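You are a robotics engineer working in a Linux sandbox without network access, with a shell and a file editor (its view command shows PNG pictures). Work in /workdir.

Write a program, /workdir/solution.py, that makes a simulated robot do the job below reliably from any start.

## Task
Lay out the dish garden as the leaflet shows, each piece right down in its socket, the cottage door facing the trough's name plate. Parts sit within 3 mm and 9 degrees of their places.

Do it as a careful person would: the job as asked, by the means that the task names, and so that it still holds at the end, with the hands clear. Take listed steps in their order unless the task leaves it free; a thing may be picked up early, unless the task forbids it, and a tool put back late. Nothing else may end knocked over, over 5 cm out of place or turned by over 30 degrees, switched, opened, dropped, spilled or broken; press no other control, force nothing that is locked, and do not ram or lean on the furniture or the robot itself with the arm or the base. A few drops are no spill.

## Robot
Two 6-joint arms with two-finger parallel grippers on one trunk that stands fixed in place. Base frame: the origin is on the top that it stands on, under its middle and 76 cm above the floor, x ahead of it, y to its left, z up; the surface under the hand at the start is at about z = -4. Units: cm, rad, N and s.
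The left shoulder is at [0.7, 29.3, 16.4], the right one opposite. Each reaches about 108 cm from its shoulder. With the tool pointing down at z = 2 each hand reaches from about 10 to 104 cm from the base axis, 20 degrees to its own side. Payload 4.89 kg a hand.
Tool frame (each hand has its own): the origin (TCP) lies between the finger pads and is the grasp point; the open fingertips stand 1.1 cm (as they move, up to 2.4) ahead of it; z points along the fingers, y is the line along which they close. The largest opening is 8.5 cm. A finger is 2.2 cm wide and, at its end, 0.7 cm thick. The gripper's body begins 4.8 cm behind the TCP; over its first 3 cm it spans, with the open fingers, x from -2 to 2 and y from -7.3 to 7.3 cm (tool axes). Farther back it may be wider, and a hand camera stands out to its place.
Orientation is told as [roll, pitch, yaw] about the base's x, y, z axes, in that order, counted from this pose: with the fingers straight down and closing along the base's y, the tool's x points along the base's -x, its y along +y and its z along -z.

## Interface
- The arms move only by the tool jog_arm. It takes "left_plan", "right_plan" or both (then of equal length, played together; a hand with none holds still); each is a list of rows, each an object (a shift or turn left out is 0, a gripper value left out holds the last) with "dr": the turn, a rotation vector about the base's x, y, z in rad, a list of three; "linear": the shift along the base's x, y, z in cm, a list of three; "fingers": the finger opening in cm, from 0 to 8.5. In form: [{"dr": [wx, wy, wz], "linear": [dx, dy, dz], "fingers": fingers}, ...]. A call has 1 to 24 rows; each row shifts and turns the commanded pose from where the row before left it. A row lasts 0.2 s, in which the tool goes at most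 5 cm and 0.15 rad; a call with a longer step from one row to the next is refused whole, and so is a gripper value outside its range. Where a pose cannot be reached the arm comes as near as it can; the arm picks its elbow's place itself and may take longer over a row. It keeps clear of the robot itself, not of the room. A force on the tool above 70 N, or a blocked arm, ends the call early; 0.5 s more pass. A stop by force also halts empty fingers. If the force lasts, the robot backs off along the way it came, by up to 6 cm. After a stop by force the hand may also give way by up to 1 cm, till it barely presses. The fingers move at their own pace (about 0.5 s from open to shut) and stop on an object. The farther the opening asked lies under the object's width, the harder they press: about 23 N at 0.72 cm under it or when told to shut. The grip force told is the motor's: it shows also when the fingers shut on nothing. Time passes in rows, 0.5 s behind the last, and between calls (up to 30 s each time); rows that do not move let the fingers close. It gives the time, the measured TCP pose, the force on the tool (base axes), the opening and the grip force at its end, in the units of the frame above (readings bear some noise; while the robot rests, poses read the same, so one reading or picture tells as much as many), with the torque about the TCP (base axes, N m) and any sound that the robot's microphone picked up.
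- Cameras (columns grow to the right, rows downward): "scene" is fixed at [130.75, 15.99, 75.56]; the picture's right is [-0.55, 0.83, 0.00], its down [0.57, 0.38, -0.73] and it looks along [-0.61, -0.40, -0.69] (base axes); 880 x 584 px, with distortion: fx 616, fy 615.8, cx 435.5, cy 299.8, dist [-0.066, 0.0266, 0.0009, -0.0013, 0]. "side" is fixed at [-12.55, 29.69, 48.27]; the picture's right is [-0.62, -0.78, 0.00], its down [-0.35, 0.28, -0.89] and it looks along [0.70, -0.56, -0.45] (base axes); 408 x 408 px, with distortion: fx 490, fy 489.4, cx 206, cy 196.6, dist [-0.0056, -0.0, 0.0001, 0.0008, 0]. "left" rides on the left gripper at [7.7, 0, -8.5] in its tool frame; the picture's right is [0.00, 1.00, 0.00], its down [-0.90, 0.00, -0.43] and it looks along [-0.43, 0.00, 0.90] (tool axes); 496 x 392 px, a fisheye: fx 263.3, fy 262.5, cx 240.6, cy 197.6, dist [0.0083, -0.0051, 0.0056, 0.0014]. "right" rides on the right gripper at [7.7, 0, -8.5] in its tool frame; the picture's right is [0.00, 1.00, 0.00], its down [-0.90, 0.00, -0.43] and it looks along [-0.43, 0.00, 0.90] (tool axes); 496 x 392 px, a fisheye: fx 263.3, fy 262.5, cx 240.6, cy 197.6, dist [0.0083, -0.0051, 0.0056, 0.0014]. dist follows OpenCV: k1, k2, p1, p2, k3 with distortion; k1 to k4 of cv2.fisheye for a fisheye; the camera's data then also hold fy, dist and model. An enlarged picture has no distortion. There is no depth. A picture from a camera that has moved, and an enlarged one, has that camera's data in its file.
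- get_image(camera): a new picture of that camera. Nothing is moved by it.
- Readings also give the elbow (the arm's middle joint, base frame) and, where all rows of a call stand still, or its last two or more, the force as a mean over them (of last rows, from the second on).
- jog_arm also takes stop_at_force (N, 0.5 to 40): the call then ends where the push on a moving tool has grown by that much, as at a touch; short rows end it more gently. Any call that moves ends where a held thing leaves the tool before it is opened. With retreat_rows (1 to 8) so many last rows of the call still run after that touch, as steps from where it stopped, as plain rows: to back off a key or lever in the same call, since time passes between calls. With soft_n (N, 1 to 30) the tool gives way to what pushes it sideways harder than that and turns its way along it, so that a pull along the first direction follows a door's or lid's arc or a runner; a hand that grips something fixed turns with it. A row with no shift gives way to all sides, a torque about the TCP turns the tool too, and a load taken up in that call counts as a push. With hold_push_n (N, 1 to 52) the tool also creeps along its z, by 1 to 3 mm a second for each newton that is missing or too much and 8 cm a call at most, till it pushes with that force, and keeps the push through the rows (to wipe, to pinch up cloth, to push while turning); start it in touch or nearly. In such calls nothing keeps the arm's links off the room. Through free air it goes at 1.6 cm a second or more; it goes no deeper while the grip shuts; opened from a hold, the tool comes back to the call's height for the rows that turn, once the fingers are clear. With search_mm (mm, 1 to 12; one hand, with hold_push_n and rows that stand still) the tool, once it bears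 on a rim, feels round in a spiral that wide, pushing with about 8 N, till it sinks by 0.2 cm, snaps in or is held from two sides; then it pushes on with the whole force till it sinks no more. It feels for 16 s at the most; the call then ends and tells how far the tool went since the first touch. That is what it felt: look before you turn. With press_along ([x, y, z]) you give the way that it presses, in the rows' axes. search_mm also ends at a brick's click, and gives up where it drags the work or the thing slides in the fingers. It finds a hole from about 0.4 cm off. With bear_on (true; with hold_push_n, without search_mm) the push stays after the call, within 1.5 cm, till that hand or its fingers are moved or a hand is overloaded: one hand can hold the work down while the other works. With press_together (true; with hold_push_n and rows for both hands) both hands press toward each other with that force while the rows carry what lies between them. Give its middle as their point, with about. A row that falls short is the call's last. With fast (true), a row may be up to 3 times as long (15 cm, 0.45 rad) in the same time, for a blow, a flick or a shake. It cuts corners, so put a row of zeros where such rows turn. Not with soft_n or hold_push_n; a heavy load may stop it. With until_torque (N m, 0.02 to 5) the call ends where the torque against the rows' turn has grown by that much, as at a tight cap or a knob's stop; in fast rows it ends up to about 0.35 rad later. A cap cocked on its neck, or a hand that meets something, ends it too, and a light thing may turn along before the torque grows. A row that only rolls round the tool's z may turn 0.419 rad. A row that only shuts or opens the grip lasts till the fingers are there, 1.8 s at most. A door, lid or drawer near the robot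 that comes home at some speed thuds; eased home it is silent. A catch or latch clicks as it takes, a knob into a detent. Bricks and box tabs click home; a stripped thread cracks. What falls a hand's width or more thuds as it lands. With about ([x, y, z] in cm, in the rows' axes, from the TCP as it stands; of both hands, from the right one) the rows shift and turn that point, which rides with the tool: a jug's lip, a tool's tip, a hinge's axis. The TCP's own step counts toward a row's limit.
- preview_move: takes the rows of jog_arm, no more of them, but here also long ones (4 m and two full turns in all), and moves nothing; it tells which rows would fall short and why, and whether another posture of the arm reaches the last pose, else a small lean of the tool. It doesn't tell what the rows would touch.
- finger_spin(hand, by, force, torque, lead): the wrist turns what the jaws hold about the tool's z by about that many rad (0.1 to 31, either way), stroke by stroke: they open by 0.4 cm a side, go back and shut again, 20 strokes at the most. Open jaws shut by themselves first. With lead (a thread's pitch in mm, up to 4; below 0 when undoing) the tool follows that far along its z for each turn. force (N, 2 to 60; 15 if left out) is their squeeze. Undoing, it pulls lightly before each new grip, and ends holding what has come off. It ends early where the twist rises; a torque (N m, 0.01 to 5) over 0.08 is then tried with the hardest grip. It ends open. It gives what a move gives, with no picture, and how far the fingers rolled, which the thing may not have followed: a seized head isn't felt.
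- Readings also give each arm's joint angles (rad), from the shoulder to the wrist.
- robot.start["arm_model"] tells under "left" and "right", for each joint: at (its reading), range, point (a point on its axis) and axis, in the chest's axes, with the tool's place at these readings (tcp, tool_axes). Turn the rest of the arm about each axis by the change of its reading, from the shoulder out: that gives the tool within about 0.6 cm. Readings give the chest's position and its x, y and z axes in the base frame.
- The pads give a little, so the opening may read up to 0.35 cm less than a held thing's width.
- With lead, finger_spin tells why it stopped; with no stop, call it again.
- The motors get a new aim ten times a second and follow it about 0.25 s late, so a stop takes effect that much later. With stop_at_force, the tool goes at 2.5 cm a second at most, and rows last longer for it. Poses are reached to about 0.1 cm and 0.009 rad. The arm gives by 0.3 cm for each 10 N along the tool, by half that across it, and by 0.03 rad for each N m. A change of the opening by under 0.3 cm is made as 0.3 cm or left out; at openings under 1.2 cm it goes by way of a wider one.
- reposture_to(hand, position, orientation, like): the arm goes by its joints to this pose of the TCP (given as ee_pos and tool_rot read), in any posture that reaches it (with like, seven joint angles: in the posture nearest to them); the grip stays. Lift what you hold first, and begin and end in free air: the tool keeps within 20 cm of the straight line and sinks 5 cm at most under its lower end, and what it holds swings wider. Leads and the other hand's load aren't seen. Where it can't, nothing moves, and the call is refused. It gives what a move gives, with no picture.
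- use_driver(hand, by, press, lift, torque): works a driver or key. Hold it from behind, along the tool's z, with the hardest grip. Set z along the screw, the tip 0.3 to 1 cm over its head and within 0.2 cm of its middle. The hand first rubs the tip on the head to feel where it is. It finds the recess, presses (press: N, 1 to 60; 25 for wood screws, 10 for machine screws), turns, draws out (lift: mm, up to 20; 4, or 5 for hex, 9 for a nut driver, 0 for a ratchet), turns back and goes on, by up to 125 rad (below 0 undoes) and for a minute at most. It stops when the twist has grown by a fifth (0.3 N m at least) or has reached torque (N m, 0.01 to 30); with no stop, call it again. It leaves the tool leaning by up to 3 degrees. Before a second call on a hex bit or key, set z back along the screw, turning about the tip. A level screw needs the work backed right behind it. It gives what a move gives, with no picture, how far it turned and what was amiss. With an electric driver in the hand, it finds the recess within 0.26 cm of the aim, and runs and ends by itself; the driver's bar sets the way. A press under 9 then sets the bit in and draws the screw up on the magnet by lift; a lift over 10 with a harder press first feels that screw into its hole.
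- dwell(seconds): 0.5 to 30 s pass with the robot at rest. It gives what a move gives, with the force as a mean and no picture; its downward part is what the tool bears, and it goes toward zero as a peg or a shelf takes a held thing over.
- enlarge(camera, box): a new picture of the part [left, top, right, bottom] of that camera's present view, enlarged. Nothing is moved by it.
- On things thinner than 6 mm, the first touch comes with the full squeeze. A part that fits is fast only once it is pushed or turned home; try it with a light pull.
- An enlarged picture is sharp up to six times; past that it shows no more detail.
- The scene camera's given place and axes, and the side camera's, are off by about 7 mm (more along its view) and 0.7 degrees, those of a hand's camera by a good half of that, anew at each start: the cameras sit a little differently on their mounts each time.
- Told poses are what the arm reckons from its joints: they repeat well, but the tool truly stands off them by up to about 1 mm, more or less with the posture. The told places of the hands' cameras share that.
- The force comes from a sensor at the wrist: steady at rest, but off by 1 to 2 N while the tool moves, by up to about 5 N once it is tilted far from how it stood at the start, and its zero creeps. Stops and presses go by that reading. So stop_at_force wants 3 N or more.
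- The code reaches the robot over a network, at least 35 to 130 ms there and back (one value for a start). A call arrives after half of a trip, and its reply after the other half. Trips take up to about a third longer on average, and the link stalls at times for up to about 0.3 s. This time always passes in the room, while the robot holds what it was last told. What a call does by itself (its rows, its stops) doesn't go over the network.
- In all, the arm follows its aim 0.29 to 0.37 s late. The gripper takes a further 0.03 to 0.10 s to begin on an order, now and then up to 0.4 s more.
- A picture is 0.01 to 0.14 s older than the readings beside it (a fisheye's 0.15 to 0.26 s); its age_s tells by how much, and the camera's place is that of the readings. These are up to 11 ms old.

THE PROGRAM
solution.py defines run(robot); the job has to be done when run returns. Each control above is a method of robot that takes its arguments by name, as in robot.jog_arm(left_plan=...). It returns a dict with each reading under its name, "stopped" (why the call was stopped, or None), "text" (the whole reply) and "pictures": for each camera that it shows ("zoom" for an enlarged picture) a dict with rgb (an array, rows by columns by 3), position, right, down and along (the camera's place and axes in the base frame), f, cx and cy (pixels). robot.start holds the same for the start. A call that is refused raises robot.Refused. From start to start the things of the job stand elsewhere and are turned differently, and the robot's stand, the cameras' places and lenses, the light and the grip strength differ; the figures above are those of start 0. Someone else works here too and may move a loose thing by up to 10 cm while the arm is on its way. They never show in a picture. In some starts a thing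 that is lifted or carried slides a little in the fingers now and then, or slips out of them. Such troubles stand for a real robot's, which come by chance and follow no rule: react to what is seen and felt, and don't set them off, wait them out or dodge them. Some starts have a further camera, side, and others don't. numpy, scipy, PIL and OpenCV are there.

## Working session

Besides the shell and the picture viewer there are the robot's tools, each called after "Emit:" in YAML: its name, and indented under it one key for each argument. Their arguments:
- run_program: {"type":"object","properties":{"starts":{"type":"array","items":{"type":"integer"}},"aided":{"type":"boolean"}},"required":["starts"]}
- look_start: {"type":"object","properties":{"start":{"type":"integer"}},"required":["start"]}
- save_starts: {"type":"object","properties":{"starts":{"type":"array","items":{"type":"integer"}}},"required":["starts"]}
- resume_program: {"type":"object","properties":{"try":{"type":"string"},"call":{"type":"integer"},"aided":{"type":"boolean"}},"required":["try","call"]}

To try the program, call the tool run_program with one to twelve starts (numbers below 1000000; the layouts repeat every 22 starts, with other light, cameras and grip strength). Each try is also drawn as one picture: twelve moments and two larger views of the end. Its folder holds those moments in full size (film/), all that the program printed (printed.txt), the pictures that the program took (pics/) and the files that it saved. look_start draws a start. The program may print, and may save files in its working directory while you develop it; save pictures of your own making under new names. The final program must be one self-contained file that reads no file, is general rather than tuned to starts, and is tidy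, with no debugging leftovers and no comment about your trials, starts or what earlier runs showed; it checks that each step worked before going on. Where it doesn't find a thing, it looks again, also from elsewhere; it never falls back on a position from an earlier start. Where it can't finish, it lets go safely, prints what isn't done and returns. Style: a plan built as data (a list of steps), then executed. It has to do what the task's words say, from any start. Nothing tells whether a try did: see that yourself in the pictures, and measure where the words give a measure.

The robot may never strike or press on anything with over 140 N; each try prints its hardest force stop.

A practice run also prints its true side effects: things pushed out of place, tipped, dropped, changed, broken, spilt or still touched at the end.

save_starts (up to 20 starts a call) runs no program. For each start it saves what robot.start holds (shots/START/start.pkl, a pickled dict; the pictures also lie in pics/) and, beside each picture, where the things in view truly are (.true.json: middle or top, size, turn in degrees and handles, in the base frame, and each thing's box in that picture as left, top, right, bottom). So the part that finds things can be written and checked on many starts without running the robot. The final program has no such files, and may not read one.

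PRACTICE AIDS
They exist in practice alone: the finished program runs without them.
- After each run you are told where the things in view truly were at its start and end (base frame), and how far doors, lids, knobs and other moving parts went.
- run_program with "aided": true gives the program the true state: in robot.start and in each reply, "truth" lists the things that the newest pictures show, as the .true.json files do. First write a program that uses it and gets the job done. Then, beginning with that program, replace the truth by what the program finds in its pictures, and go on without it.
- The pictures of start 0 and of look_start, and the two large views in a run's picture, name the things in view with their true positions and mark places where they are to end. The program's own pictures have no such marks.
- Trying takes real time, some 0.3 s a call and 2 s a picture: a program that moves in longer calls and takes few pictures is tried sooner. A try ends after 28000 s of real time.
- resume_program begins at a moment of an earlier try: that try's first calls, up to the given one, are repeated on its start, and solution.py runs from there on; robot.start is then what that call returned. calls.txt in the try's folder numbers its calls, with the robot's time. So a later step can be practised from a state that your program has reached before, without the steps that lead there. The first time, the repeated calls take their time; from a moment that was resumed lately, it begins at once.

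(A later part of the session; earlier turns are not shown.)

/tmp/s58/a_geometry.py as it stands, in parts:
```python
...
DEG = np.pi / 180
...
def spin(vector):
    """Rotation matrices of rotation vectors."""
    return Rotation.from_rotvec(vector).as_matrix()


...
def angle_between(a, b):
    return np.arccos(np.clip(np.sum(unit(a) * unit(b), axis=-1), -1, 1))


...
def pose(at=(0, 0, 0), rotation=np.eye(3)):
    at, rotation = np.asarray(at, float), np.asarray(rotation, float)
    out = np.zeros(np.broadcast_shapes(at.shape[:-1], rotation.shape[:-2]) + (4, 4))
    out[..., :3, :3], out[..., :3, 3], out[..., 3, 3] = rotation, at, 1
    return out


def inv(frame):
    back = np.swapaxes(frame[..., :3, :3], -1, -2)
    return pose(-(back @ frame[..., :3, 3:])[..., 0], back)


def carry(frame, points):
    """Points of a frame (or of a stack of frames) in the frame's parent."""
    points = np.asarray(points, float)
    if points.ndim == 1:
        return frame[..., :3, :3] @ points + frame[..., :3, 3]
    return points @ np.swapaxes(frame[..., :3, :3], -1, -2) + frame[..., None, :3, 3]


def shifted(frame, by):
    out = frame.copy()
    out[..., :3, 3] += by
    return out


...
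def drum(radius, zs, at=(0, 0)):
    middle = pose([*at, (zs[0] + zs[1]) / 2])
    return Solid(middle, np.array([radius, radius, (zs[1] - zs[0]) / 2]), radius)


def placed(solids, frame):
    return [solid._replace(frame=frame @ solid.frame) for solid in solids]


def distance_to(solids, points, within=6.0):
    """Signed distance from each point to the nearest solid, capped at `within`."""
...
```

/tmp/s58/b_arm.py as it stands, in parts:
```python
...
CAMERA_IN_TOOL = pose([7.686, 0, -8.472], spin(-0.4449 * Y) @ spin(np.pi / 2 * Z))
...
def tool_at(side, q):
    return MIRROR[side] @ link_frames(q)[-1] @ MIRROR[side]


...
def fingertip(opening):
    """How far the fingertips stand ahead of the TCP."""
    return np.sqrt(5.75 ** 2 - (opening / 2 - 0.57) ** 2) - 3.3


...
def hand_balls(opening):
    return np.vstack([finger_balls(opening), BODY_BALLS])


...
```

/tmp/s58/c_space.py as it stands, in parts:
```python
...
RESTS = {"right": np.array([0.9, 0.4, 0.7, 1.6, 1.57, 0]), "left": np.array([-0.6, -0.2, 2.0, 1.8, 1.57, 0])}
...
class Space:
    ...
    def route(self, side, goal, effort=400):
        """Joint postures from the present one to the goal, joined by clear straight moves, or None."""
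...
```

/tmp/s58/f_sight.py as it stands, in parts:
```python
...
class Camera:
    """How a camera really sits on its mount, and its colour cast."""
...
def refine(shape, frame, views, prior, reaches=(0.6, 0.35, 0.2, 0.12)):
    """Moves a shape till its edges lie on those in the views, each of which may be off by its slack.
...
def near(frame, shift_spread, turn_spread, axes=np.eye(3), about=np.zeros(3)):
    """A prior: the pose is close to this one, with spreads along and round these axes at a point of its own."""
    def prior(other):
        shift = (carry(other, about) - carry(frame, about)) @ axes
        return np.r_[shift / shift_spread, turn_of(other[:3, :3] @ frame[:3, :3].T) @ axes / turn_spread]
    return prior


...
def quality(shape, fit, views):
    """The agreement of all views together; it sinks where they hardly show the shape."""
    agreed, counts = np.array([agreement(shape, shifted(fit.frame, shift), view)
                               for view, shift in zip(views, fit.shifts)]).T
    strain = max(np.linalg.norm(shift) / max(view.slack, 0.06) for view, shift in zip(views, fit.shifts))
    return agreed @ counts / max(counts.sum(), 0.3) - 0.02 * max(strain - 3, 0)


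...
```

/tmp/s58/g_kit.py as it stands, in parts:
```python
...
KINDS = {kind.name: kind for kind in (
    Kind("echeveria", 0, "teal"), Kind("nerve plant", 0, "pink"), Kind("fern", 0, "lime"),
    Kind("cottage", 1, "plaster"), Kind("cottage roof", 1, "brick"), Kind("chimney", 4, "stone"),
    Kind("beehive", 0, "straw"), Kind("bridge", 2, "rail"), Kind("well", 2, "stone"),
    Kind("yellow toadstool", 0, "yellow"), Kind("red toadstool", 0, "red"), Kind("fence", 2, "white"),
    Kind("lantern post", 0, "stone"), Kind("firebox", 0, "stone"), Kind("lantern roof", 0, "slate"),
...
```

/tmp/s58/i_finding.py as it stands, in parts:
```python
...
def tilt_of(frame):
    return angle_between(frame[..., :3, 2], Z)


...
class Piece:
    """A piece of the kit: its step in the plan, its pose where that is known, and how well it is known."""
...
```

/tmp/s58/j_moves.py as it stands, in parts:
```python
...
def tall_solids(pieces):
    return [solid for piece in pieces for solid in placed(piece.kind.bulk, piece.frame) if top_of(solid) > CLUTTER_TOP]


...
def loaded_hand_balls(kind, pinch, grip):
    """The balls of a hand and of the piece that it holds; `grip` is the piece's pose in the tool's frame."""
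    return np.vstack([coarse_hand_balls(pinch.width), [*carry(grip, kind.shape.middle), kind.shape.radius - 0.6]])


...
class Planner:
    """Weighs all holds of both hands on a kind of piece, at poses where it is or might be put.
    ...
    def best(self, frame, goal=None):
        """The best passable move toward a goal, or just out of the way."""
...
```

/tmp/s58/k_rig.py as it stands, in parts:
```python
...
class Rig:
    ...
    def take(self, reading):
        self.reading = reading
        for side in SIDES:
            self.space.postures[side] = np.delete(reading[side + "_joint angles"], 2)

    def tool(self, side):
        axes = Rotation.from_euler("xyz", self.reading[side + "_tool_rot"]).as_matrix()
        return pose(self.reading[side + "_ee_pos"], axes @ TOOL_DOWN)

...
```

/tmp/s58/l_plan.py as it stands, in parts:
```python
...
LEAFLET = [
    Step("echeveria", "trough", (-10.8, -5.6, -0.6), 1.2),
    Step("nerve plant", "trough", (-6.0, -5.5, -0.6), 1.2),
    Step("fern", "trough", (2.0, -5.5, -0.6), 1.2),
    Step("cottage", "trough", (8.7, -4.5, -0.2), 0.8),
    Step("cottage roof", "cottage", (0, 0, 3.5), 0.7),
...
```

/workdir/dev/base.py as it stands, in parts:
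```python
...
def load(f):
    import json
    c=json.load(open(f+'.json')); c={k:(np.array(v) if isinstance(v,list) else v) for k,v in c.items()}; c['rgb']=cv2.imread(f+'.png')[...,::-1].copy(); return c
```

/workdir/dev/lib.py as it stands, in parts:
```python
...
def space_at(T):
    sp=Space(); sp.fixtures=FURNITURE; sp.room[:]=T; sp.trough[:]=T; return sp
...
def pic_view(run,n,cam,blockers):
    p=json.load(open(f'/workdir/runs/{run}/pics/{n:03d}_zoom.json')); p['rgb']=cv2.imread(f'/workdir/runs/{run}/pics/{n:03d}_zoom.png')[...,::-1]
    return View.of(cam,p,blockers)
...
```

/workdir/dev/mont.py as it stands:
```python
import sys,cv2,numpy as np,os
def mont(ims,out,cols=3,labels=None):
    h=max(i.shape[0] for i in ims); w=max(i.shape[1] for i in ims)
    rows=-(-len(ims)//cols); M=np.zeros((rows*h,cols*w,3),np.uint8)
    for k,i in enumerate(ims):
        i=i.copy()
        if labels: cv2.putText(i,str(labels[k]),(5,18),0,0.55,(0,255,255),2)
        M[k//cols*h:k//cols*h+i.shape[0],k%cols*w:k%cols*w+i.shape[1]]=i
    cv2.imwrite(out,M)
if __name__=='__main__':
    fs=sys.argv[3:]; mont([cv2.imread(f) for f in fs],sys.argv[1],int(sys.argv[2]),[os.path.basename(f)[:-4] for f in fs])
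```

View /workdir/v/a.png

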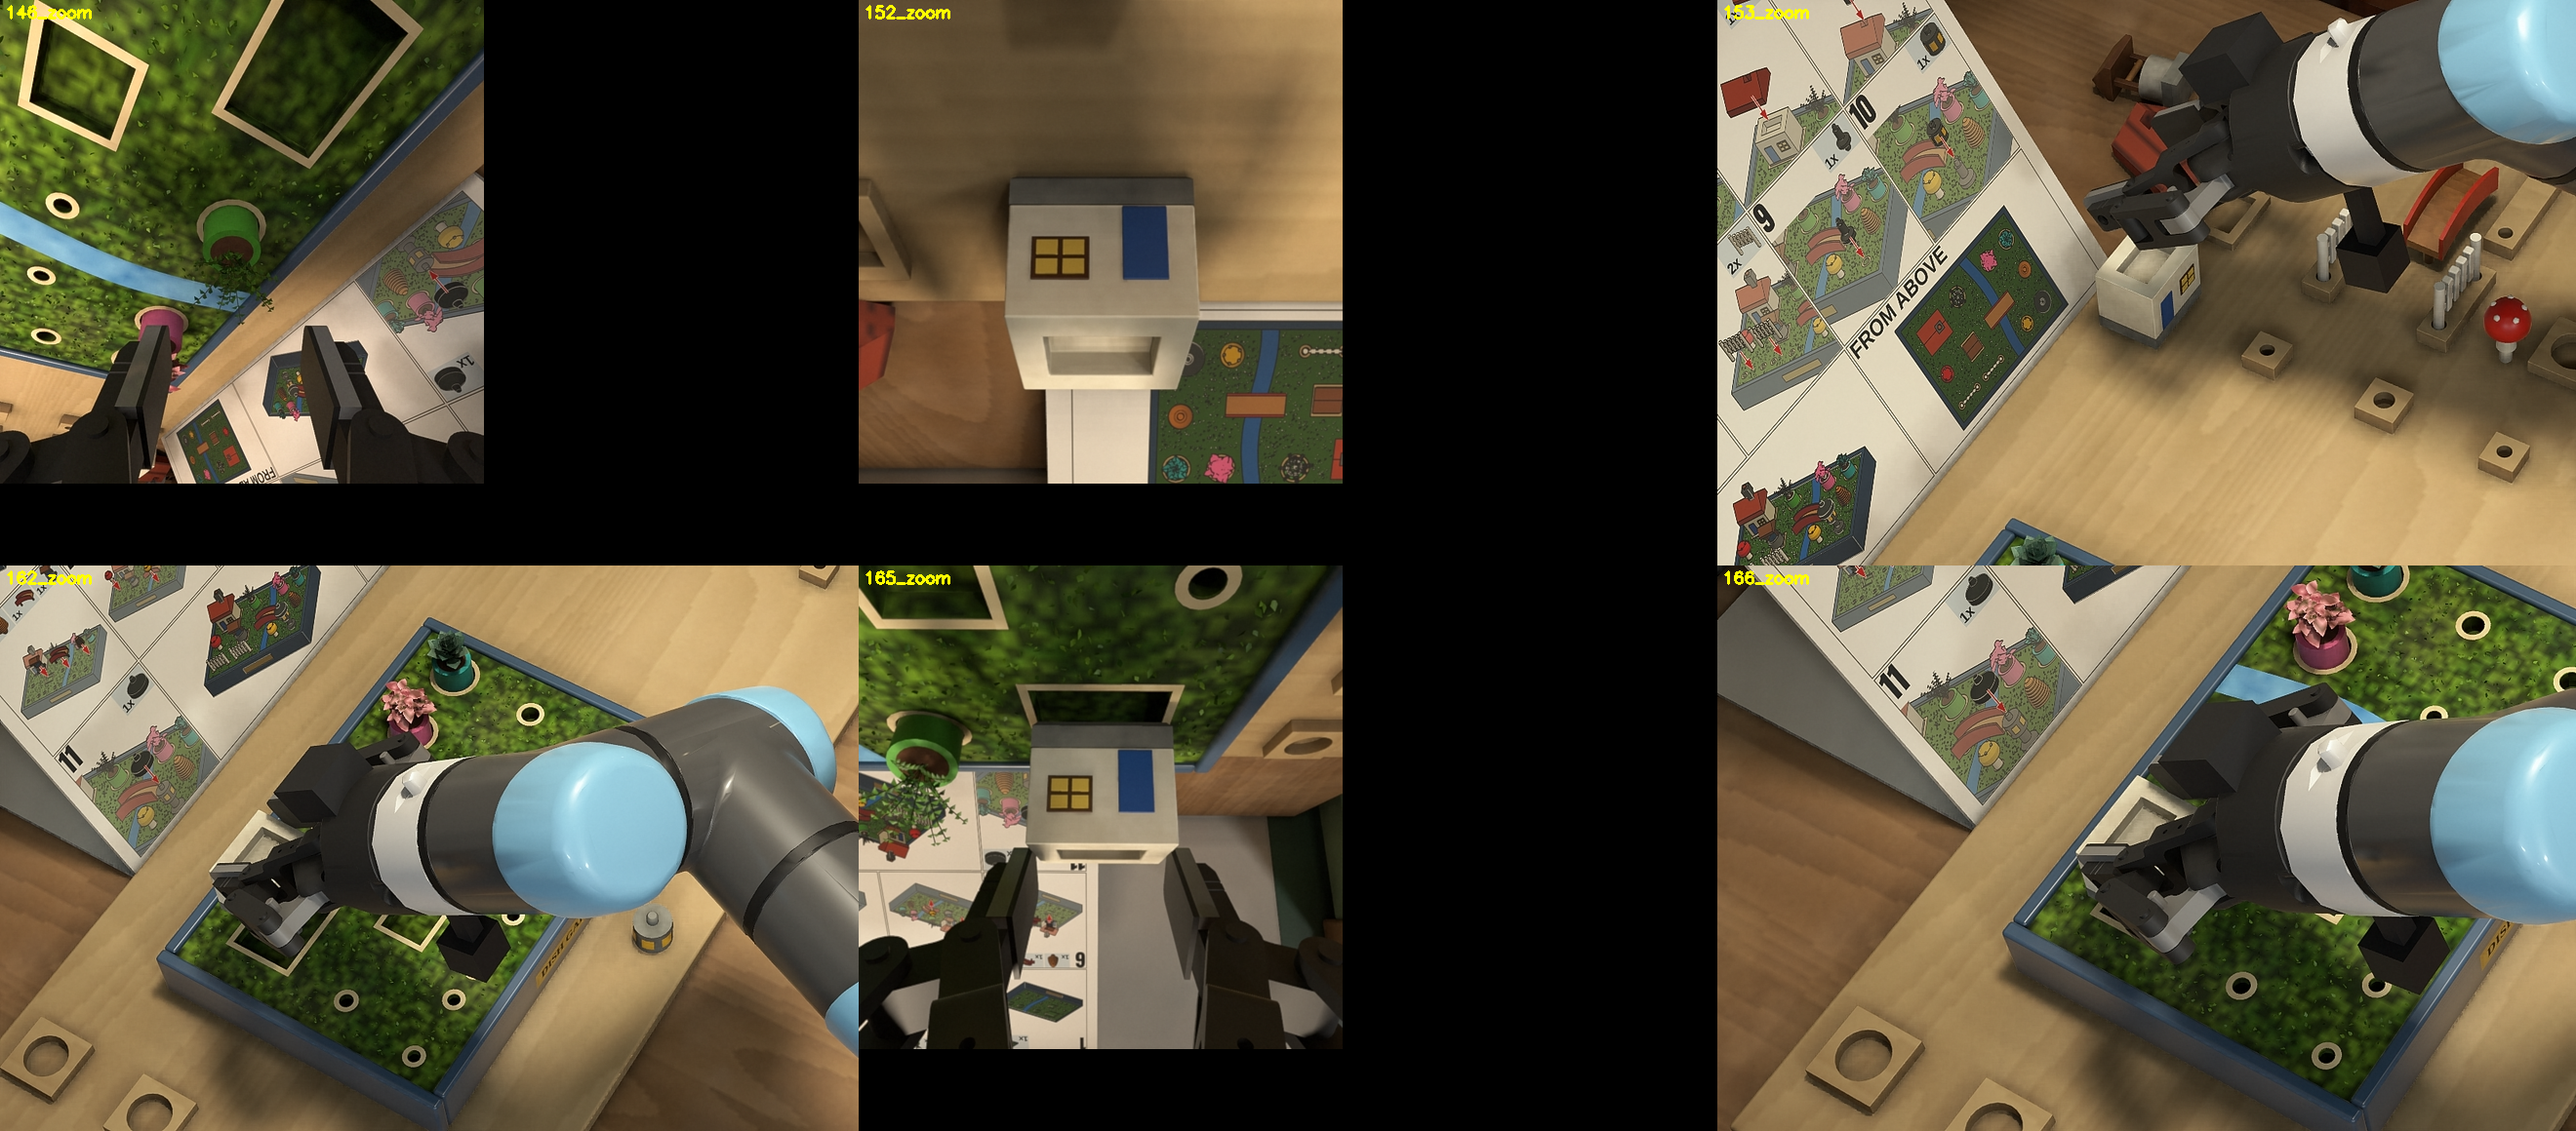

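```bash
cd /workdir; cat src/c_space.py; python - <<'E'
import json,glob
s=set()
for f in glob.glob('shots/2[0-2]*/pics/000_scene.true.json'):
    for t in json.load(open(f))['things']:
        if 'plug' in t['name']: s.add((t['name'],tuple(t['size'])))
print(sorted(s))
E
```

```text
# ---------------------------------------------------------------- the room and ways through it

# The trough's frame has its origin under the trough's middle at z = 0, and its y points to the name plate.
# The trough and its board can slide; the room's frame is where the trough's frame is first seen.
TABLE_Z, BOARD_Z, MOSS_Z = -4.0, -2.8, 0.6
TABLE_X, TABLE_Y = (-58.4, 32.1), (-37.0, 43.4)
BOARD_X, BOARD_Y = (-52.2, 26.5), (-15.9, 15.9)
TROUGH_X, TROUGH_Y, TROUGH_TOP = (-13.9, 13.9), (-9.4, 9.4), 1.0
FURNITURE = {
    "wall": block((-230, 170), (-70, -37.0), (-80, 200)),
    "low shelf": block((-49.4, 42), (-70, -15.33), (54.2, 150)),
    "high shelf": block((-230, -48.8), (-70, -15.53), (66.8, 150)),
    "bracket": block((-2.5, 2.5), (-6, 20.9), (0, 14), pose([-85.35, -34.73, 53.65], spin(0.5 * X))),
    "robot's table": block((-140, -60.7), (-35, 120), (-80, 0)),
    "things behind the robot": block((-140, -91), (-35, 120), (0, 28)),
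    "counter": block((34.5, 100), (-40, 26), (-80, 10.7)),
    "things on the counter": block((37, 100), (-40, 30), (5, 17)),
    "leaflet": block((-33.3, 8.8), (0, 30.5), (0, 8), pose([0, -15.9, -4], spin(2.085 * X))),
    "leaflet stand": block((-33.3, 8.8), (-37, -23.6), (-4, 9)),
}
CLUTTER_TOP = 3.6
CLUTTER = block(TABLE_X, TABLE_Y, (-80, CLUTTER_TOP))
OVER_TABLE = block((TABLE_X[0] + 2, TABLE_X[1] - 2), (TABLE_Y[0], TABLE_Y[1] - 4), (-80, 20))
# The right elbow passes under the wall bracket only folded and swung toward the wall.
ELBOW_GATE = np.array([
    [-0.25, -0.60, 2.70, 2.75, 1.2, 0], [-0.52, -0.40, 2.76, 3.30, 1.0, 0], [-0.63, -0.29, 2.76, 3.75, 1.0, 0],
    [-0.65, -0.20, 2.76, 3.85, 1.0, 0], [-0.56, -0.11, 2.76, 3.85, 1.0, 0], [-0.30, 0.00, 2.70, 3.70, 1.0, 0],
    [0.15, 0.08, 2.35, 2.75, 1.3, 0],
])
RESTS = {"right": np.array([0.9, 0.4, 0.7, 1.6, 1.57, 0]), "left": np.array([-0.6, -0.2, 2.0, 1.8, 1.57, 0])}
RAISING = np.array([0, -0.5, -0.5, -1, 0, 0])
SCATTER = np.array([0.4, 0.25, 0.35, 0.5, 0.3, 0.3])
MARGIN, ARM_MARGIN = 0.7, 3.0


class Space:
    """Knows what stands where, and finds joint paths that keep clear of it."""

    def __init__(self):
        self.room, self.trough = np.eye(4), np.eye(4)
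        self.postures = {}
        self.riding = {side: coarse_hand_balls(WIDEST) for side in SIDES}
        self.loaded = None
        self.fixtures, self.clutter, self.tall = {}, CLUTTER, []
        self.random = np.random.default_rng(0)

    def furniture(self):
        return placed(self.fixtures.values(), self.room) + MAST

    def link_room(self, side, q, count=LINK_START[4]):
        """Room to spare between an arm's first `count` balls and all that stands about, and between hand and arm."""
        centres, radii = arm_balls(side, q, self.riding[side])
        first, hand, own = LINK_START[1], LINK_START[4] + 2, LINK_START[2] + 9
        solids = self.furniture() + placed([self.clutter], self.room) + self.tall
        gaps = distance_to(solids, centres[:, first:count], 5.0 + radii.max()) - radii[first:count]
        to_itself = ball_gaps(centres[:, hand:], radii[hand:], centres[:, :own], radii[:own])
        return np.minimum(gaps.min(1) - MARGIN, to_itself - 2 * MARGIN)

    def mate_room(self, side, q, mate_posture):
        mate = mate_of(side)
        own, other = arm_balls(side, q, self.riding[side]), arm_balls(mate, mate_posture, self.riding[mate])
        return ball_gaps(*own, *other) - ARM_MARGIN

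    def working_room(self, side, q, count=LINK_START[4]):
        """Room to spare for an arm while the other one rests."""
        return np.minimum(self.link_room(side, q, count), self.mate_room(side, q, RESTS[mate_of(side)]))

    def travel_room(self, side, q):
        """Room to spare for a whole arm, which travels above all that is on the table and keeps its load over it."""
        room = np.minimum(self.link_room(side, q, None), self.mate_room(side, q, self.postures[mate_of(side)]))
        if side == self.loaded:
            room = np.minimum(room, -distance_to(placed([OVER_TABLE], self.room), tool_at(side, q)[:, :3, 3]))
        return room

    def is_open(self, side, a, b, allowance=()):
        """Whether the straight joint move from a to b is clear.

        `allowance` lists (posture, lack) pairs: postures that are short of room already, from which
        the arm may move off as long as that gets no worse.
        """
        q = np.linspace(a, b, 2 + int(joint_distance(a, b) / 1.5))
        for part in (q[::5], q):
            room = self.travel_room(side, part)
            need = np.zeros(len(part))
            for posture, lack in allowance:
                need = np.minimum(need, lack - 0.1 + 0.04 * joint_distance(part, posture))
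            if np.any(room < need) or np.any(wrist_reach(part) < 7):
                return False
        return True

    def route(self, side, goal, effort=400):
        """Joint postures from the present one to the goal, joined by clear straight moves, or None."""
        start = self.postures[side]
        allowance = [(q, self.travel_room(side, q)[0]) for q in (start, goal)]
        allowance = [(q, lack) for q, lack in allowance if lack < 0]

        def is_open(a, b):
            return self.is_open(side, a, b, allowance)

        if is_open(start, goal):
            return [start, goal]
        path = self._swing_out(start, goal, is_open) or self._search(start, goal, is_open, effort)
        return path and self._shorten(path, is_open)

    @staticmethod
    def _swing_out(start, goal, is_open):
        """The shortest clear path of the usual shapes, which raise the hand and swing the turret out on their way."""
        def waypoints(shares, pan, rise):
            return [np.r_[max(q[0], pan), q[1:]] + rise * RAISING for q in start + np.outer(shares, goal - start)]

        paths = [[start, *waypoints(shares, pan, rise), goal]
                 for rise in (0, 0.05, 0.12, 0.25) for pan in (-2, *np.arange(0.15, 1, 0.1))
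                 for shares in ([0.25], [0.5], [0.75], [0, 0.5], [0.25, 0.75], [0.5, 1], [0, 1])]
        lengths = [joint_distance(np.array(path[1:]), np.array(path[:-1])).sum() for path in paths]
        for index in np.unique(np.round(lengths, 3), return_index=True)[1]:
            path = paths[index]
            if all(in_limits(q) and is_open(q, q) for q in path[1:-1]) and all(map(is_open, path, path[1:])):
                return path
        return None

    def _search(self, start, goal, is_open, effort):
        """Grows a tree of clear moves from each end until the two meet."""
        trees = [[start], [goal]], [[-1], [-1]]
        for attempt in range(effort):
            mine = attempt % 2
            aim = start + (goal - start) * self.random.uniform() + self.random.normal(size=6) * SCATTER
            aim = np.clip(aim, JOINT_LOW, JOINT_HIGH)
            for which in (mine, 1 - mine):
                nodes, parents = trees[0][which], trees[1][which]
                nearest = int(np.argmin(joint_distance(np.array(nodes), aim)))
                span = max(joint_distance(nodes[nearest], aim), 1e-6)
                reach = [share for share in (1.0, 12 / span, 4 / span) if share <= 1]
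                tip = next((q for q in (nodes[nearest] + share * (aim - nodes[nearest]) for share in reach)
                            if is_open(nodes[nearest], q)), None)
                if tip is None:
                    break
                nodes.append(tip)
                parents.append(nearest)
                if which != mine and np.allclose(tip, aim):
                    halves = [self._branch(trees[0][k], trees[1][k]) for k in (0, 1)]
                    return halves[0][::-1] + halves[1][1:]
                aim = tip
        return None

    @staticmethod
    def _branch(nodes, parents):
        branch, index = [], len(nodes) - 1
        while index >= 0:
            branch.append(nodes[index])
            index = parents[index]
        return branch

    @staticmethod
    def _shorten(path, is_open):
        short, index = [path[0]], 0
        while index < len(path) - 1:
            index = next(k for k in range(len(path) - 1, index, -1) if k == index + 1 or is_open(path[index], path[k]))
            short.append(path[index])
        return short


def mate_of(side):
    return SIDES[1 - SIDES.index(side)]


def joint_distance(a, b):
    """Roughly how far the arm's parts travel between two postures."""
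    return np.linalg.norm((a - b) * JOINT_WEIGHT, axis=-1)


def in_limits(q):
    return bool(np.all((q > JOINT_LOW) & (q < JOINT_HIGH)))


def wrist_reach(q):
    """How far the wrist stands out from the turret; near zero the turret's angle is undefined."""
    lift, bend = q[..., 1], q[..., 1] + q[..., 2]
    return UPPER_ARM * np.sin(lift) + FOREARM * np.sin(bend) + WRIST_LINK * np.cos(bend - q[..., 3])


def tool_attitudes(yaws, tilts, headings):
    """Tool axes for every yaw, with the fingers leaning by every tilt toward every heading."""
    leans = [np.zeros(3)] + [tilt * np.array([np.sin(h), -np.cos(h), 0]) for tilt in tilts for h in headings]
    return (spin(leans)[:, None] @ spin(np.outer(yaws, Z))[None] @ TOOL_DOWN).reshape(-1, 3, 3)


VIEW_ATTITUDES = tool_attitudes(np.arange(-165, 180, 30) * DEG, np.array([20, 40, 55]) * DEG,
                                np.arange(0, 360, 45) * DEG)
VIEW_RAYS = unit([[np.tan(side), -np.tan(up), 1] for side in (-0.35, 0, 0.35) for up in (0.12, 0.42)])


def viewing_postures(space, side, target, direction, distance):
    """Clear postures in which the hand camera sees the target from about that direction, best first."""
    rays = carry(pose(rotation=CAMERA_IN_TOOL[:3, :3]), VIEW_RAYS)
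    target_in_tool = CAMERA_IN_TOOL[:3, 3] + distance * rays
    axes = np.repeat(VIEW_ATTITUDES, len(rays), axis=0)
    offsets = np.tile(target_in_tool, (len(VIEW_ATTITUDES), 1))
    tools = pose(target - (axes @ offsets[..., None])[..., 0], axes)
    q, reachable = joints_for(side, tools)
    eyes = carry(tools, CAMERA_IN_TOOL[:3, 3])
    miss = angle_between(eyes - target, direction)
    cost = miss + joint_distance(q, space.postures[side]) / 250
    order = np.flatnonzero(reachable & (miss < 0.6))
    order = order[np.argsort(cost[order])]
    for first in range(0, len(order), 40):
        batch = order[first:first + 40]
        for index in batch[space.working_room(side, q[batch], None) > 0.4]:
            sight = np.linspace(eyes[index], target, 16)[:-2]
            if distance_to(space.furniture(), sight).min() > 1.0:
                yield q[index]
[('plug echeveria', (2.9, 2.6, 5.2)), ('plug fern', (3.7, 3.3, 5.9)), ('plug nerve plant', (3.3, 3.3, 4.9))]
```

```bash
cd /workdir; cat dev/t85.py; cat dev/tail.py | head -90; grep -n "beehive" runs/030_start30/out.txt | cut -c1-260 | head -40
```

```text
exec(open('/workdir/dev/lib.py').read())
run,n,name=sys.argv[1],int(sys.argv[2]),sys.argv[3]
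d=load_note(run,n); sp=d['space']; sp.postures={k:v.copy() for k,v in RESTS.items()}
P=[Piece(KINDS[k],s,f) for (k,f,_),s in zip(d['pieces'],LEAFLET)]; p=[p for p in P if p.kind.name==name][0]; p.frame=d['frame']
oth=[o for o in P if o is not p and o.frame is not None]; sp.tall=tall_solids(oth)
m=Planner(sp,p.kind,oth,[]).best(p.frame,None); print(m.side,m.purpose,m.cost)
c,rr=arm_balls(m.side,m.postures[1]); u,v=LINK_START[1],LINK_START[4]; print({n:round(float((distance_to(placed([s],sp.room),c[:,u:v],20)-rr[u:v]).min()),1) for n,s in FURNITURE.items()},m.postures[1])


# ---- development logging
import time as _time, pickle as _pickle, traceback as _tb, os as _os
np.set_printoptions(precision=2, suppress=True, linewidth=200)
_S = dict(out=None, rig=None, truth={}, n=0, t0=_time.time())
_LIMIT = 5500
REG = []
_TN = {'plug echeveria': 'echeveria', 'plug nerve plant': 'nerve plant', 'plug fern': 'fern', 'cottage chimney': 'chimney', 'straw beehive': 'beehive', 'garden bridge': 'bridge', 'wishing well': 'well', 'picket fence': 'fence', 'lantern firebox': 'firebox', 'garden toadstool': 'toadstool'}


def _truth_of(piece, frame):
    c = [t for t in _S['truth'].get('things', []) if _TN.get(t['name'], t['name']) == piece.kind.name or t['name'] == 'garden toadstool' and 'toad' in piece.kind.name]
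    if not c or frame is None:
        return ''
    t = min(c, key=lambda t: np.linalg.norm(t['centre'] - carry(frame, piece.kind.shape.middle)))
    return f"| TRUE err {carry(frame, [0, 0, t['size'][2] / 2]) - t['centre']} tilt {t['tilt']} yaw {t['yaw']} foot {t['foot_top_z'][0]}"


def _save(tag, views, shape, frame, extra):
    name = f"n{_S['n']:03d}_{tag}"
    ims = []
    for k, v in enumerate(views):
        im = v.rgb[..., ::-1].copy()
        for sh, fr, vv, col in [(shape, frame, v, (0, 255, 0))] + ([(*extra, (255, 0, 255))] if extra and k == 0 else []):
            if fr is not None:
                for p in visible_edges(sh, fr, vv, 0.15).pixels:
                    cv2.circle(im, tuple(np.round(p * 8).astype(int)), 7, col, -1, cv2.LINE_AA, 3)
        ims.append(cv2.resize(im, (int(im.shape[1] * 440 / im.shape[0]), 440), interpolation=cv2.INTER_AREA))
    if ims:
        cv2.imwrite(name + '.jpg', np.hstack(ims))
    _pickle.dump(dict(frame=frame, trough=_S['rig'].space.trough, room=_S['rig'].space.room, state={k: v for k, v in _S['rig'].reading.items() if k not in ('pictures', 'text', 'truth')},
                      pieces=[(p.kind.name, p.frame, p.seated) for p in _S['g'].pieces], truth=_S['truth'],
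                      views=[dict(cam=v.camera.name, mount=v.camera.mount, cast=v.camera.cast, told=v.told, slack=v.slack, focal=v.focal, centre=v.centre,
                                  png=cv2.imencode('.jpg', v.rgb, [1, 95])[1], state=_S.get(id(v.rgb))) for v in views]), open(name + '.pkl', 'wb'))


def note(*args, views=None, extra=None):
    out, piece, frame = [], None, None
    o = _S['rig'].space.trough[:3, 3]
    for a in args:
        if isinstance(a, Piece):
            piece = a
            out.append(a.kind.name)
        elif isinstance(a, Finding):
            frame = a.frame
            out.append(f"q {a.quality:.2f}" + (f" foot {frame[:3, 3] - o} tilt {tilt_of(frame) / DEG:.1f} yaw {yaw_of(frame) / DEG:.0f} {'S' if a.standing else ''}" if frame is not None else ''))
        elif isinstance(a, Move):
            out.append(f"{a.side} {a.purpose} w{a.pinch.width:.2f} cost {a.cost:.1f} tilts {angle_between(a.take[:3, 2], -Z) / DEG:.0f}/{angle_between(a.put[:3, 2], -Z) / DEG:.0f} cam {'up' if a.put[2, 0] > 0 else 'low'} tip-foot {carry(inv(piece.frame) @ a.take, [0, 0, fingertip(a.pinch.width)])}")
        else:
            out.append(f"{a:.2f}" if isinstance(a, float) else str(a))
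    _S['n'] += 1
    print(f"{_S['n']:3d} t{_S['rig'].reading['clock']:.0f} c{_S['calls']}", *out, _truth_of(piece, frame) if piece else '', *(['REG', REG] if REG else []), file=_S['out'], flush=True)
    REG.clear()
    if views:
        _save(args[0], views, piece.kind.shape, frame, extra)


class _Spy:
    def __init__(self, robot):
        self._robot = robot

    def __getattr__(self, name):
        thing = getattr(self._robot, name)
        if name in ('start', 'Refused'):
            return thing

        def call(**k):
            _S['calls'] += 1
            if _time.time() - _S['t0'] > _LIMIT:
                raise TimeoutError('dev limit')
            r = thing(**k)
            if r.get('truth') and name == 'enlarge':
                t = r['truth']
                _S['truth'] = t if isinstance(t, dict) else dict(things=t)
            if name == 'enlarge':
                r['pictures']['zoom']['rgb'] = np.ascontiguousarray(r['pictures']['zoom']['rgb'])
                _S[id(r['pictures']['zoom']['rgb'])] = {k: v for k, v in _S['rig'].reading.items() if k.endswith(('pos', 'rot', 'opening', 'angles'))}
            odd = {k: v for k, v in r.items() if 'leant' in k or 'out of reach' in k or 'sound' in k}
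            if name != 'enlarge' and (r.get('stopped') and 'stop_at_force' not in k or odd):
                print('   !', _S['calls'], r.get('stopped'), odd, file=_S['out'], flush=True)
            return r
        return call


_run, _init = run, Gardener.__init__


def _spy_init(self, robot):
    _init(self, robot)
17: 17 t70 c31 found beehive q 0.79 foot [ 13.3  -18.54  -2.08] tilt 104.6 yaw 65  | TRUE err [0.08 0.14 0.2 ] tilt 106 yaw 179.0 foot -4.8
69: 69 t517 c212 study beehive q 0.80 foot [ 13.26 -18.8   -2.2 ] tilt 106.2 yaw 61  | TRUE err [ 0.04 -0.11  0.02] tilt 106 yaw 179.0 foot -4.8
70: 70 t517 c212 move beehive right stage w2.60 cost 8.0 tilts 27/40 cam low tip-foot [-0.18  0.08  2.19] 
71: 71 t530 c215 confirm beehive q 0.89 foot [ 13.34 -18.77  -2.11] tilt 106.3 yaw 61  True | TRUE err [ 0.12 -0.08  0.12] tilt 106 yaw 179.0 foot -4.8
72: 72 t530 c215 move beehive right stage w2.60 cost 7.6 tilts 27/40 cam low tip-foot [ 0.03 -0.01  2.38] 
75: 74 t541 c221 SETBACK beehive it slipped out of the fingers  
76: 75 t547 c226 found beehive q 0.73 foot [ 15.   -18.62  -2.17] tilt 107.5 yaw -0  | TRUE err [ 0.05 -0.01  0.02] tilt 106 yaw 176.0 foot -4.7
77: 76 t561 c232 study beehive q 0.64 foot [ 13.19 -18.09  -2.21] tilt 106.9 yaw -5  | TRUE err [ 0.14 -0.16 -0.  ] tilt 106 yaw 178.0 foot -4.7
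78: 77 t561 c232 move beehive right fetch w2.60 cost 2.8 tilts 40/40 cam low tip-foot [-0.47  0.78  1.96] 
79: 78 t592 c235 confirm beehive q 0.86 foot [ 13.13 -18.11  -2.21] tilt 106.7 yaw -5  True | TRUE err [ 0.08 -0.18  0.  ] tilt 106 yaw 178.0 foot -4.7
80: 79 t592 c235 move beehive right fetch w2.60 cost 2.7 tilts 40/40 cam low tip-foot [-0.47  0.78  1.96] 
81: 80 t617 c237 SETBACK beehive the hand met something on its way down  
82: 81 t624 c244 study beehive q 0.82 foot [ 13.15 -18.12  -2.16] tilt 106.8 yaw -12  | TRUE err [ 0.1  -0.18  0.05] tilt 106 yaw 178.0 foot -4.7
83: 82 t624 c244 move beehive right fetch w2.60 cost 3.6 tilts 38/38 cam up tip-foot [-0.38  0.82  1.9 ] 
84: 83 t663 c248 confirm beehive q 0.85 foot [ 13.07 -18.    -2.22] tilt 107.0 yaw -12  True | TRUE err [ 0.03 -0.06 -0.02] tilt 106 yaw 178.0 foot -4.7
85: 84 t663 c248 move beehive right fetch w2.60 cost 3.6 tilts 35/35 cam up tip-foot [-0.34  0.83  1.87] 
86: 85 t687 c250 SETBACK beehive the hand met something on its way down  
87: 86 t707 c259 study beehive q 0.79 foot [ 13.08 -18.09  -2.17] tilt 106.7 yaw -7  | TRUE err [ 0.03 -0.15  0.04] tilt 106 yaw 178.0 foot -4.7
88: 87 t707 c259 move beehive right fetch w2.60 cost 3.1 tilts 25/25 cam low tip-foot [-0.25  0.88  2.03] 
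89: 88 t736 c262 confirm beehive q 0.88 foot [ 13.12 -18.1   -2.22] tilt 106.5 yaw -7  True | TRUE err [ 0.08 -0.17 -0.01] tilt 106 yaw 178.0 foot -4.7
90: 89 t736 c262 move beehive right fetch w2.60 cost 4.0 tilts 30/30 cam low tip-foot [-0.29  0.5   1.9 ] 
91: 90 t758 c264 SETBACK beehive the hand met something on its way down  
92: 91 t766 c271 study beehive q 0.81 foot [ 13.12 -18.14  -2.2 ] tilt 106.8 yaw -6  | TRUE err [ 0.08 -0.19  0.  ] tilt 106 yaw 178.0 foot -4.7
93: 92 t766 c271 move beehive right fetch w2.60 cost 4.0 tilts 12/13 cam low tip-foot [-0.17  0.57  2.06] 
94: 93 t799 c274 confirm beehive q 0.91 foot [ 13.11 -18.17  -2.23] tilt 106.6 yaw -7  True | TRUE err [ 0.07 -0.23 -0.02] tilt 106 yaw 178.0 foot -4.7
95: 94 t799 c274 move beehive right fetch w2.60 cost 4.0 tilts 40/40 cam up tip-foot [-0.46  0.79  1.96] 
96: 95 t831 c278 confirm beehive q 0.88 foot [ 13.06 -17.98  -2.25] tilt 106.9 yaw -7  True | TRUE err [ 0.02 -0.04 -0.05] tilt 106 yaw 178.0 foot -4.7
97: 96 t831 c278 move beehive right fetch w2.60 cost 5.7 tilts 35/35 cam up tip-foot [-0.36  0.83  1.88] 
99: 98 t860 c282 SETBACK beehive the fingers closed on nothing  
100: 99 t866 c287 found beehive q 0.78 foot [ 10.94 -20.88  -2.15] tilt 106.3 yaw 31  | TRUE err [ 0.1  -0.09  0.07] tilt 106 yaw -28.0 foot -5.0
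101:100 t896 c297 study beehive q 0.82 foot [ 10.92 -20.94  -2.13] tilt 106.2 yaw 38  | TRUE err [ 0.04 -0.13  0.1 ] tilt 106 yaw -28.0 foot -5.0
107:106 t970 c315 SETBACK beehive no hand can take it where it lies  
108:107 t1010 c329 study beehive q 0.81 foot [ 10.94 -20.9   -2.18] tilt 105.6 yaw 66  | TRUE err [ 0.07 -0.1   0.07] tilt 106 yaw -28.0 foot -5.0
109:108 t1010 c329 SETBACK beehive no hand can take it where it lies  
110:109 t1071 c341 study beehive q 0.81 foot [ 10.95 -20.94  -2.14] tilt 106.1 yaw 73  | TRUE err [ 0.08 -0.14  0.1 ] tilt 106 yaw -28.0 foot -5.0
111:110 t1071 c341 SETBACK beehive no hand can take it where it lies  
112:111 t1117 c349 study beehive q 0.81 foot [ 10.94 -20.95  -2.15] tilt 106.1 yaw 67  | TRUE err [ 0.06 -0.15  0.09] tilt 106 yaw -28.0 foot -5.0
113:112 t1117 c349 SETBACK beehive no hand can take it where it lies  
114:113 t1166 c358 study beehive q 0.80 foot [ 10.92 -20.96  -2.16] tilt 105.9 yaw 64  | TRUE err [ 0.03 -0.15  0.08] tilt 106 yaw -28.0 foot -5.0
115:114 t1166 c358 SETBACK beehive no hand can take it where it lies  
```

```bash
cd /workdir/dev; cat > t93.py <<'E'
from lib import *
T=pose([74.85,-19.1,0]); sp=space_at(T); sp.postures={k:v.copy() for k,v in RESTS.items()}
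pieces=[Piece(KINDS[s.piece],s) for s in LEAFLET]
for p in pieces[:3]: p.frame=T@pose(p.step.foot)
c=pieces[3]; c.frame=pose([43.55,-31.6,-2.8]); oth=pieces[:3]; sp.tall=tall_solids(oth)
roof=pieces[4]; roof.frame=pose([33.1,-37.1,-3.8],spin(64*DEG*Z)); 
for p,xy in ((pieces[11],(35.5,-24.3)),(pieces[12],(35.5,-17.2))): p.frame=pose([*xy,-2.8]); oth.append(p)
oth.append(roof)
m=Planner(sp,c.kind,oth,[]).best(c.frame,T@pose(c.step.foot)); print(m.side,m.purpose,m.cost,m.pinch.width,angle_between(m.take[:3,2],-Z)/DEG,carry(inv(c.frame)@m.take,[0,0,fingertip(m.pinch.width)]))
grip=inv(m.take)@c.frame
sp.postures[m.side]=m.postures[0]; sp.loaded=m.side; sp.riding[m.side]=loaded_hand_balls(c.kind,m.pinch,grip)
path=sp.route(m.side,m.postures[2]); print(len(path))
q=np.vstack([np.linspace(a,b,40) for a,b in zip(path,path[1:])]); tools=tool_at(m.side,q)
fern=[drum(2.1,(2.3,5.3),(2,-5.5))]; fern=placed(fern,T)
k=c.kind.shape.corners; pts=np.vstack([k]+[(a+b)[None]/2 for a in k for b in k])
for t in tools[::3]:
    f=t@grip; g=distance_to(fern,carry(f,pts),20).min()
    hb=hand_balls(m.pinch.width); h=(distance_to(fern,carry(t,hb[:,:3]),20)-hb[:,3]).min()
    print((f[:3,3]-T[:3,3]).round(1),round(g,1),round(h,1))
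E
python t93.py
```

```text
left seat 1.9440028786335137 4.6 50.0 [-0.   -0.73  2.81]
3
[-31.3 -12.5   4.5] 20.0 17.7
[-29.4 -12.9   4.6] 20.0 17.7
[-27.6 -13.3   4.8] 20.0 17.7
[-25.7 -13.5   4.9] 20.0 17.7
[-23.9 -13.8   5.1] 20.0 17.7
[-22.1 -13.9   5.3] 20.0 17.4
[-20.3 -14.    5.5] 19.0 15.9
[-18.5 -14.1   5.7] 17.4 14.5
[-16.8 -14.    5.9] 15.7 13.1
[-15.1 -14.    6.2] 14.1 11.9
[-13.4 -13.8   6.4] 12.6 10.7
[-11.7 -13.6   6.7] 11.1 9.6
[-10.  -13.4   7. ] 9.6 8.7
[ -8.4 -13.    7.3] 8.2 8.1
[ -7.4 -12.8   7.2] 7.2 7.5
[ -5.9 -12.4   7.1] 5.8 6.9
[ -4.4 -11.9   7. ] 4.5 6.3
[ -3.  -11.4   6.8] 3.3 5.4
[ -1.5 -10.8   6.7] 2.4 4.7
[ -0.2 -10.2   6.6] 1.7 4.2
[ 1.2 -9.5  6.5] 1.3 3.9
[ 2.5 -8.8  6.4] 1.1 3.6
[ 3.7 -8.1  6.3] 1.0 3.1
[ 5.  -7.3  6.2] 0.9 2.9
[ 6.1 -6.5  6.1] 0.8 2.8
[ 7.3 -5.7  5.9] 1.3 2.7
[ 8.3 -4.8  5.8] 2.2 2.9
```

```bash
cd /workdir/dev; cat > t94.py <<'E'
from lib import *
run='031_start303'
T,now,_,cs=pickle.load(open('/tmp/c303.pkl','rb')); cams={n:Camera(n,*cs[n]) for n in cs}
v=pic_view(run,165,cams['left'],[]); tool=v.told@inv(CAMERA_IN_TOOL); k=KINDS['cottage']
print(tool[:3,3]-T[:3,3],angle_between(tool[:3,2],-Z)/DEG)
f0=T@pose(LEAFLET[3].foot); f0=shifted(f0,1.7*Z)
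best=max(((quality(k.shape,f,[v]),f.frame) for f in (refine(k.shape,shifted(f0,np.array([0,y,z])),[v],near(shifted(f0,np.array([0,y,z])),np.array([.05,.5,.5]),np.array([.2,.02,.02]),about=k.shape.middle)) for y in (-1,-.5,0,.5) for z in (-1.2,-.6,0))),key=lambda e:e[0])
q,f=best; print(q,f[:3,3]-f0[:3,3],tilt_of(f)/DEG,carry(inv(f)@tool,[0,0,fingertip(4.6)]))
E
python t94.py; grep -h "sight" ../runs/030_*/out.txt ../runs/025_*/out.txt ../runs/024_*/out.txt| grep -v trough | python -c "
import sys,re,numpy as np
R=[]
for l in sys.stdin:
    m=re.search(r'sight (.*?) q .*moved \[(.*?)\] ([\d.]+)',l)
    if m: R.append((m[1],*map(float,m[2].split()),float(m[3])))
a=np.array([r[1:] for r in R]); print(len(a),np.percentile(a[:,2],[0,.5,1,2,5,50]),np.percentile(a[:,3],[50,95,99,100]))
for r in sorted(R,key=lambda r:r[3])[:12]: print(r)"
```

```text
[ 8.74 -3.47  7.48] 50.28682111474847
0.8734913885161185 [ 0.01 -0.34 -0.03] 2.3597264513327243 [ 0.   -0.52  4.6 ]
614 [-1.09    -0.44805 -0.3574  -0.2174  -0.12     0.01   ] [ 0.71    2.6855  4.7929 20.19  ]
('cottage roof', 0.01, -0.09, -1.09, 2.13)
('cottage', -0.02, 0.03, -0.56, 0.81)
('cottage roof', -0.04, 0.01, -0.51, 1.02)
('well', -0.07, -0.23, -0.45, 3.29)
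('cottage', 0.14, -0.1, -0.42, 1.29)
('bridge', -0.04, -0.07, -0.37, 0.59)
('red toadstool', 0.25, -0.16, -0.36, 3.5)
('chimney', 0.2, -0.23, -0.34, 2.32)
('beehive', -0.28, -0.57, -0.3, 2.25)
('cottage roof', -0.0, -0.0, -0.27, 1.36)
('cottage', -0.25, 0.03, -0.27, 3.98)
('cottage', 0.05, 0.02, -0.23, 1.06)
```

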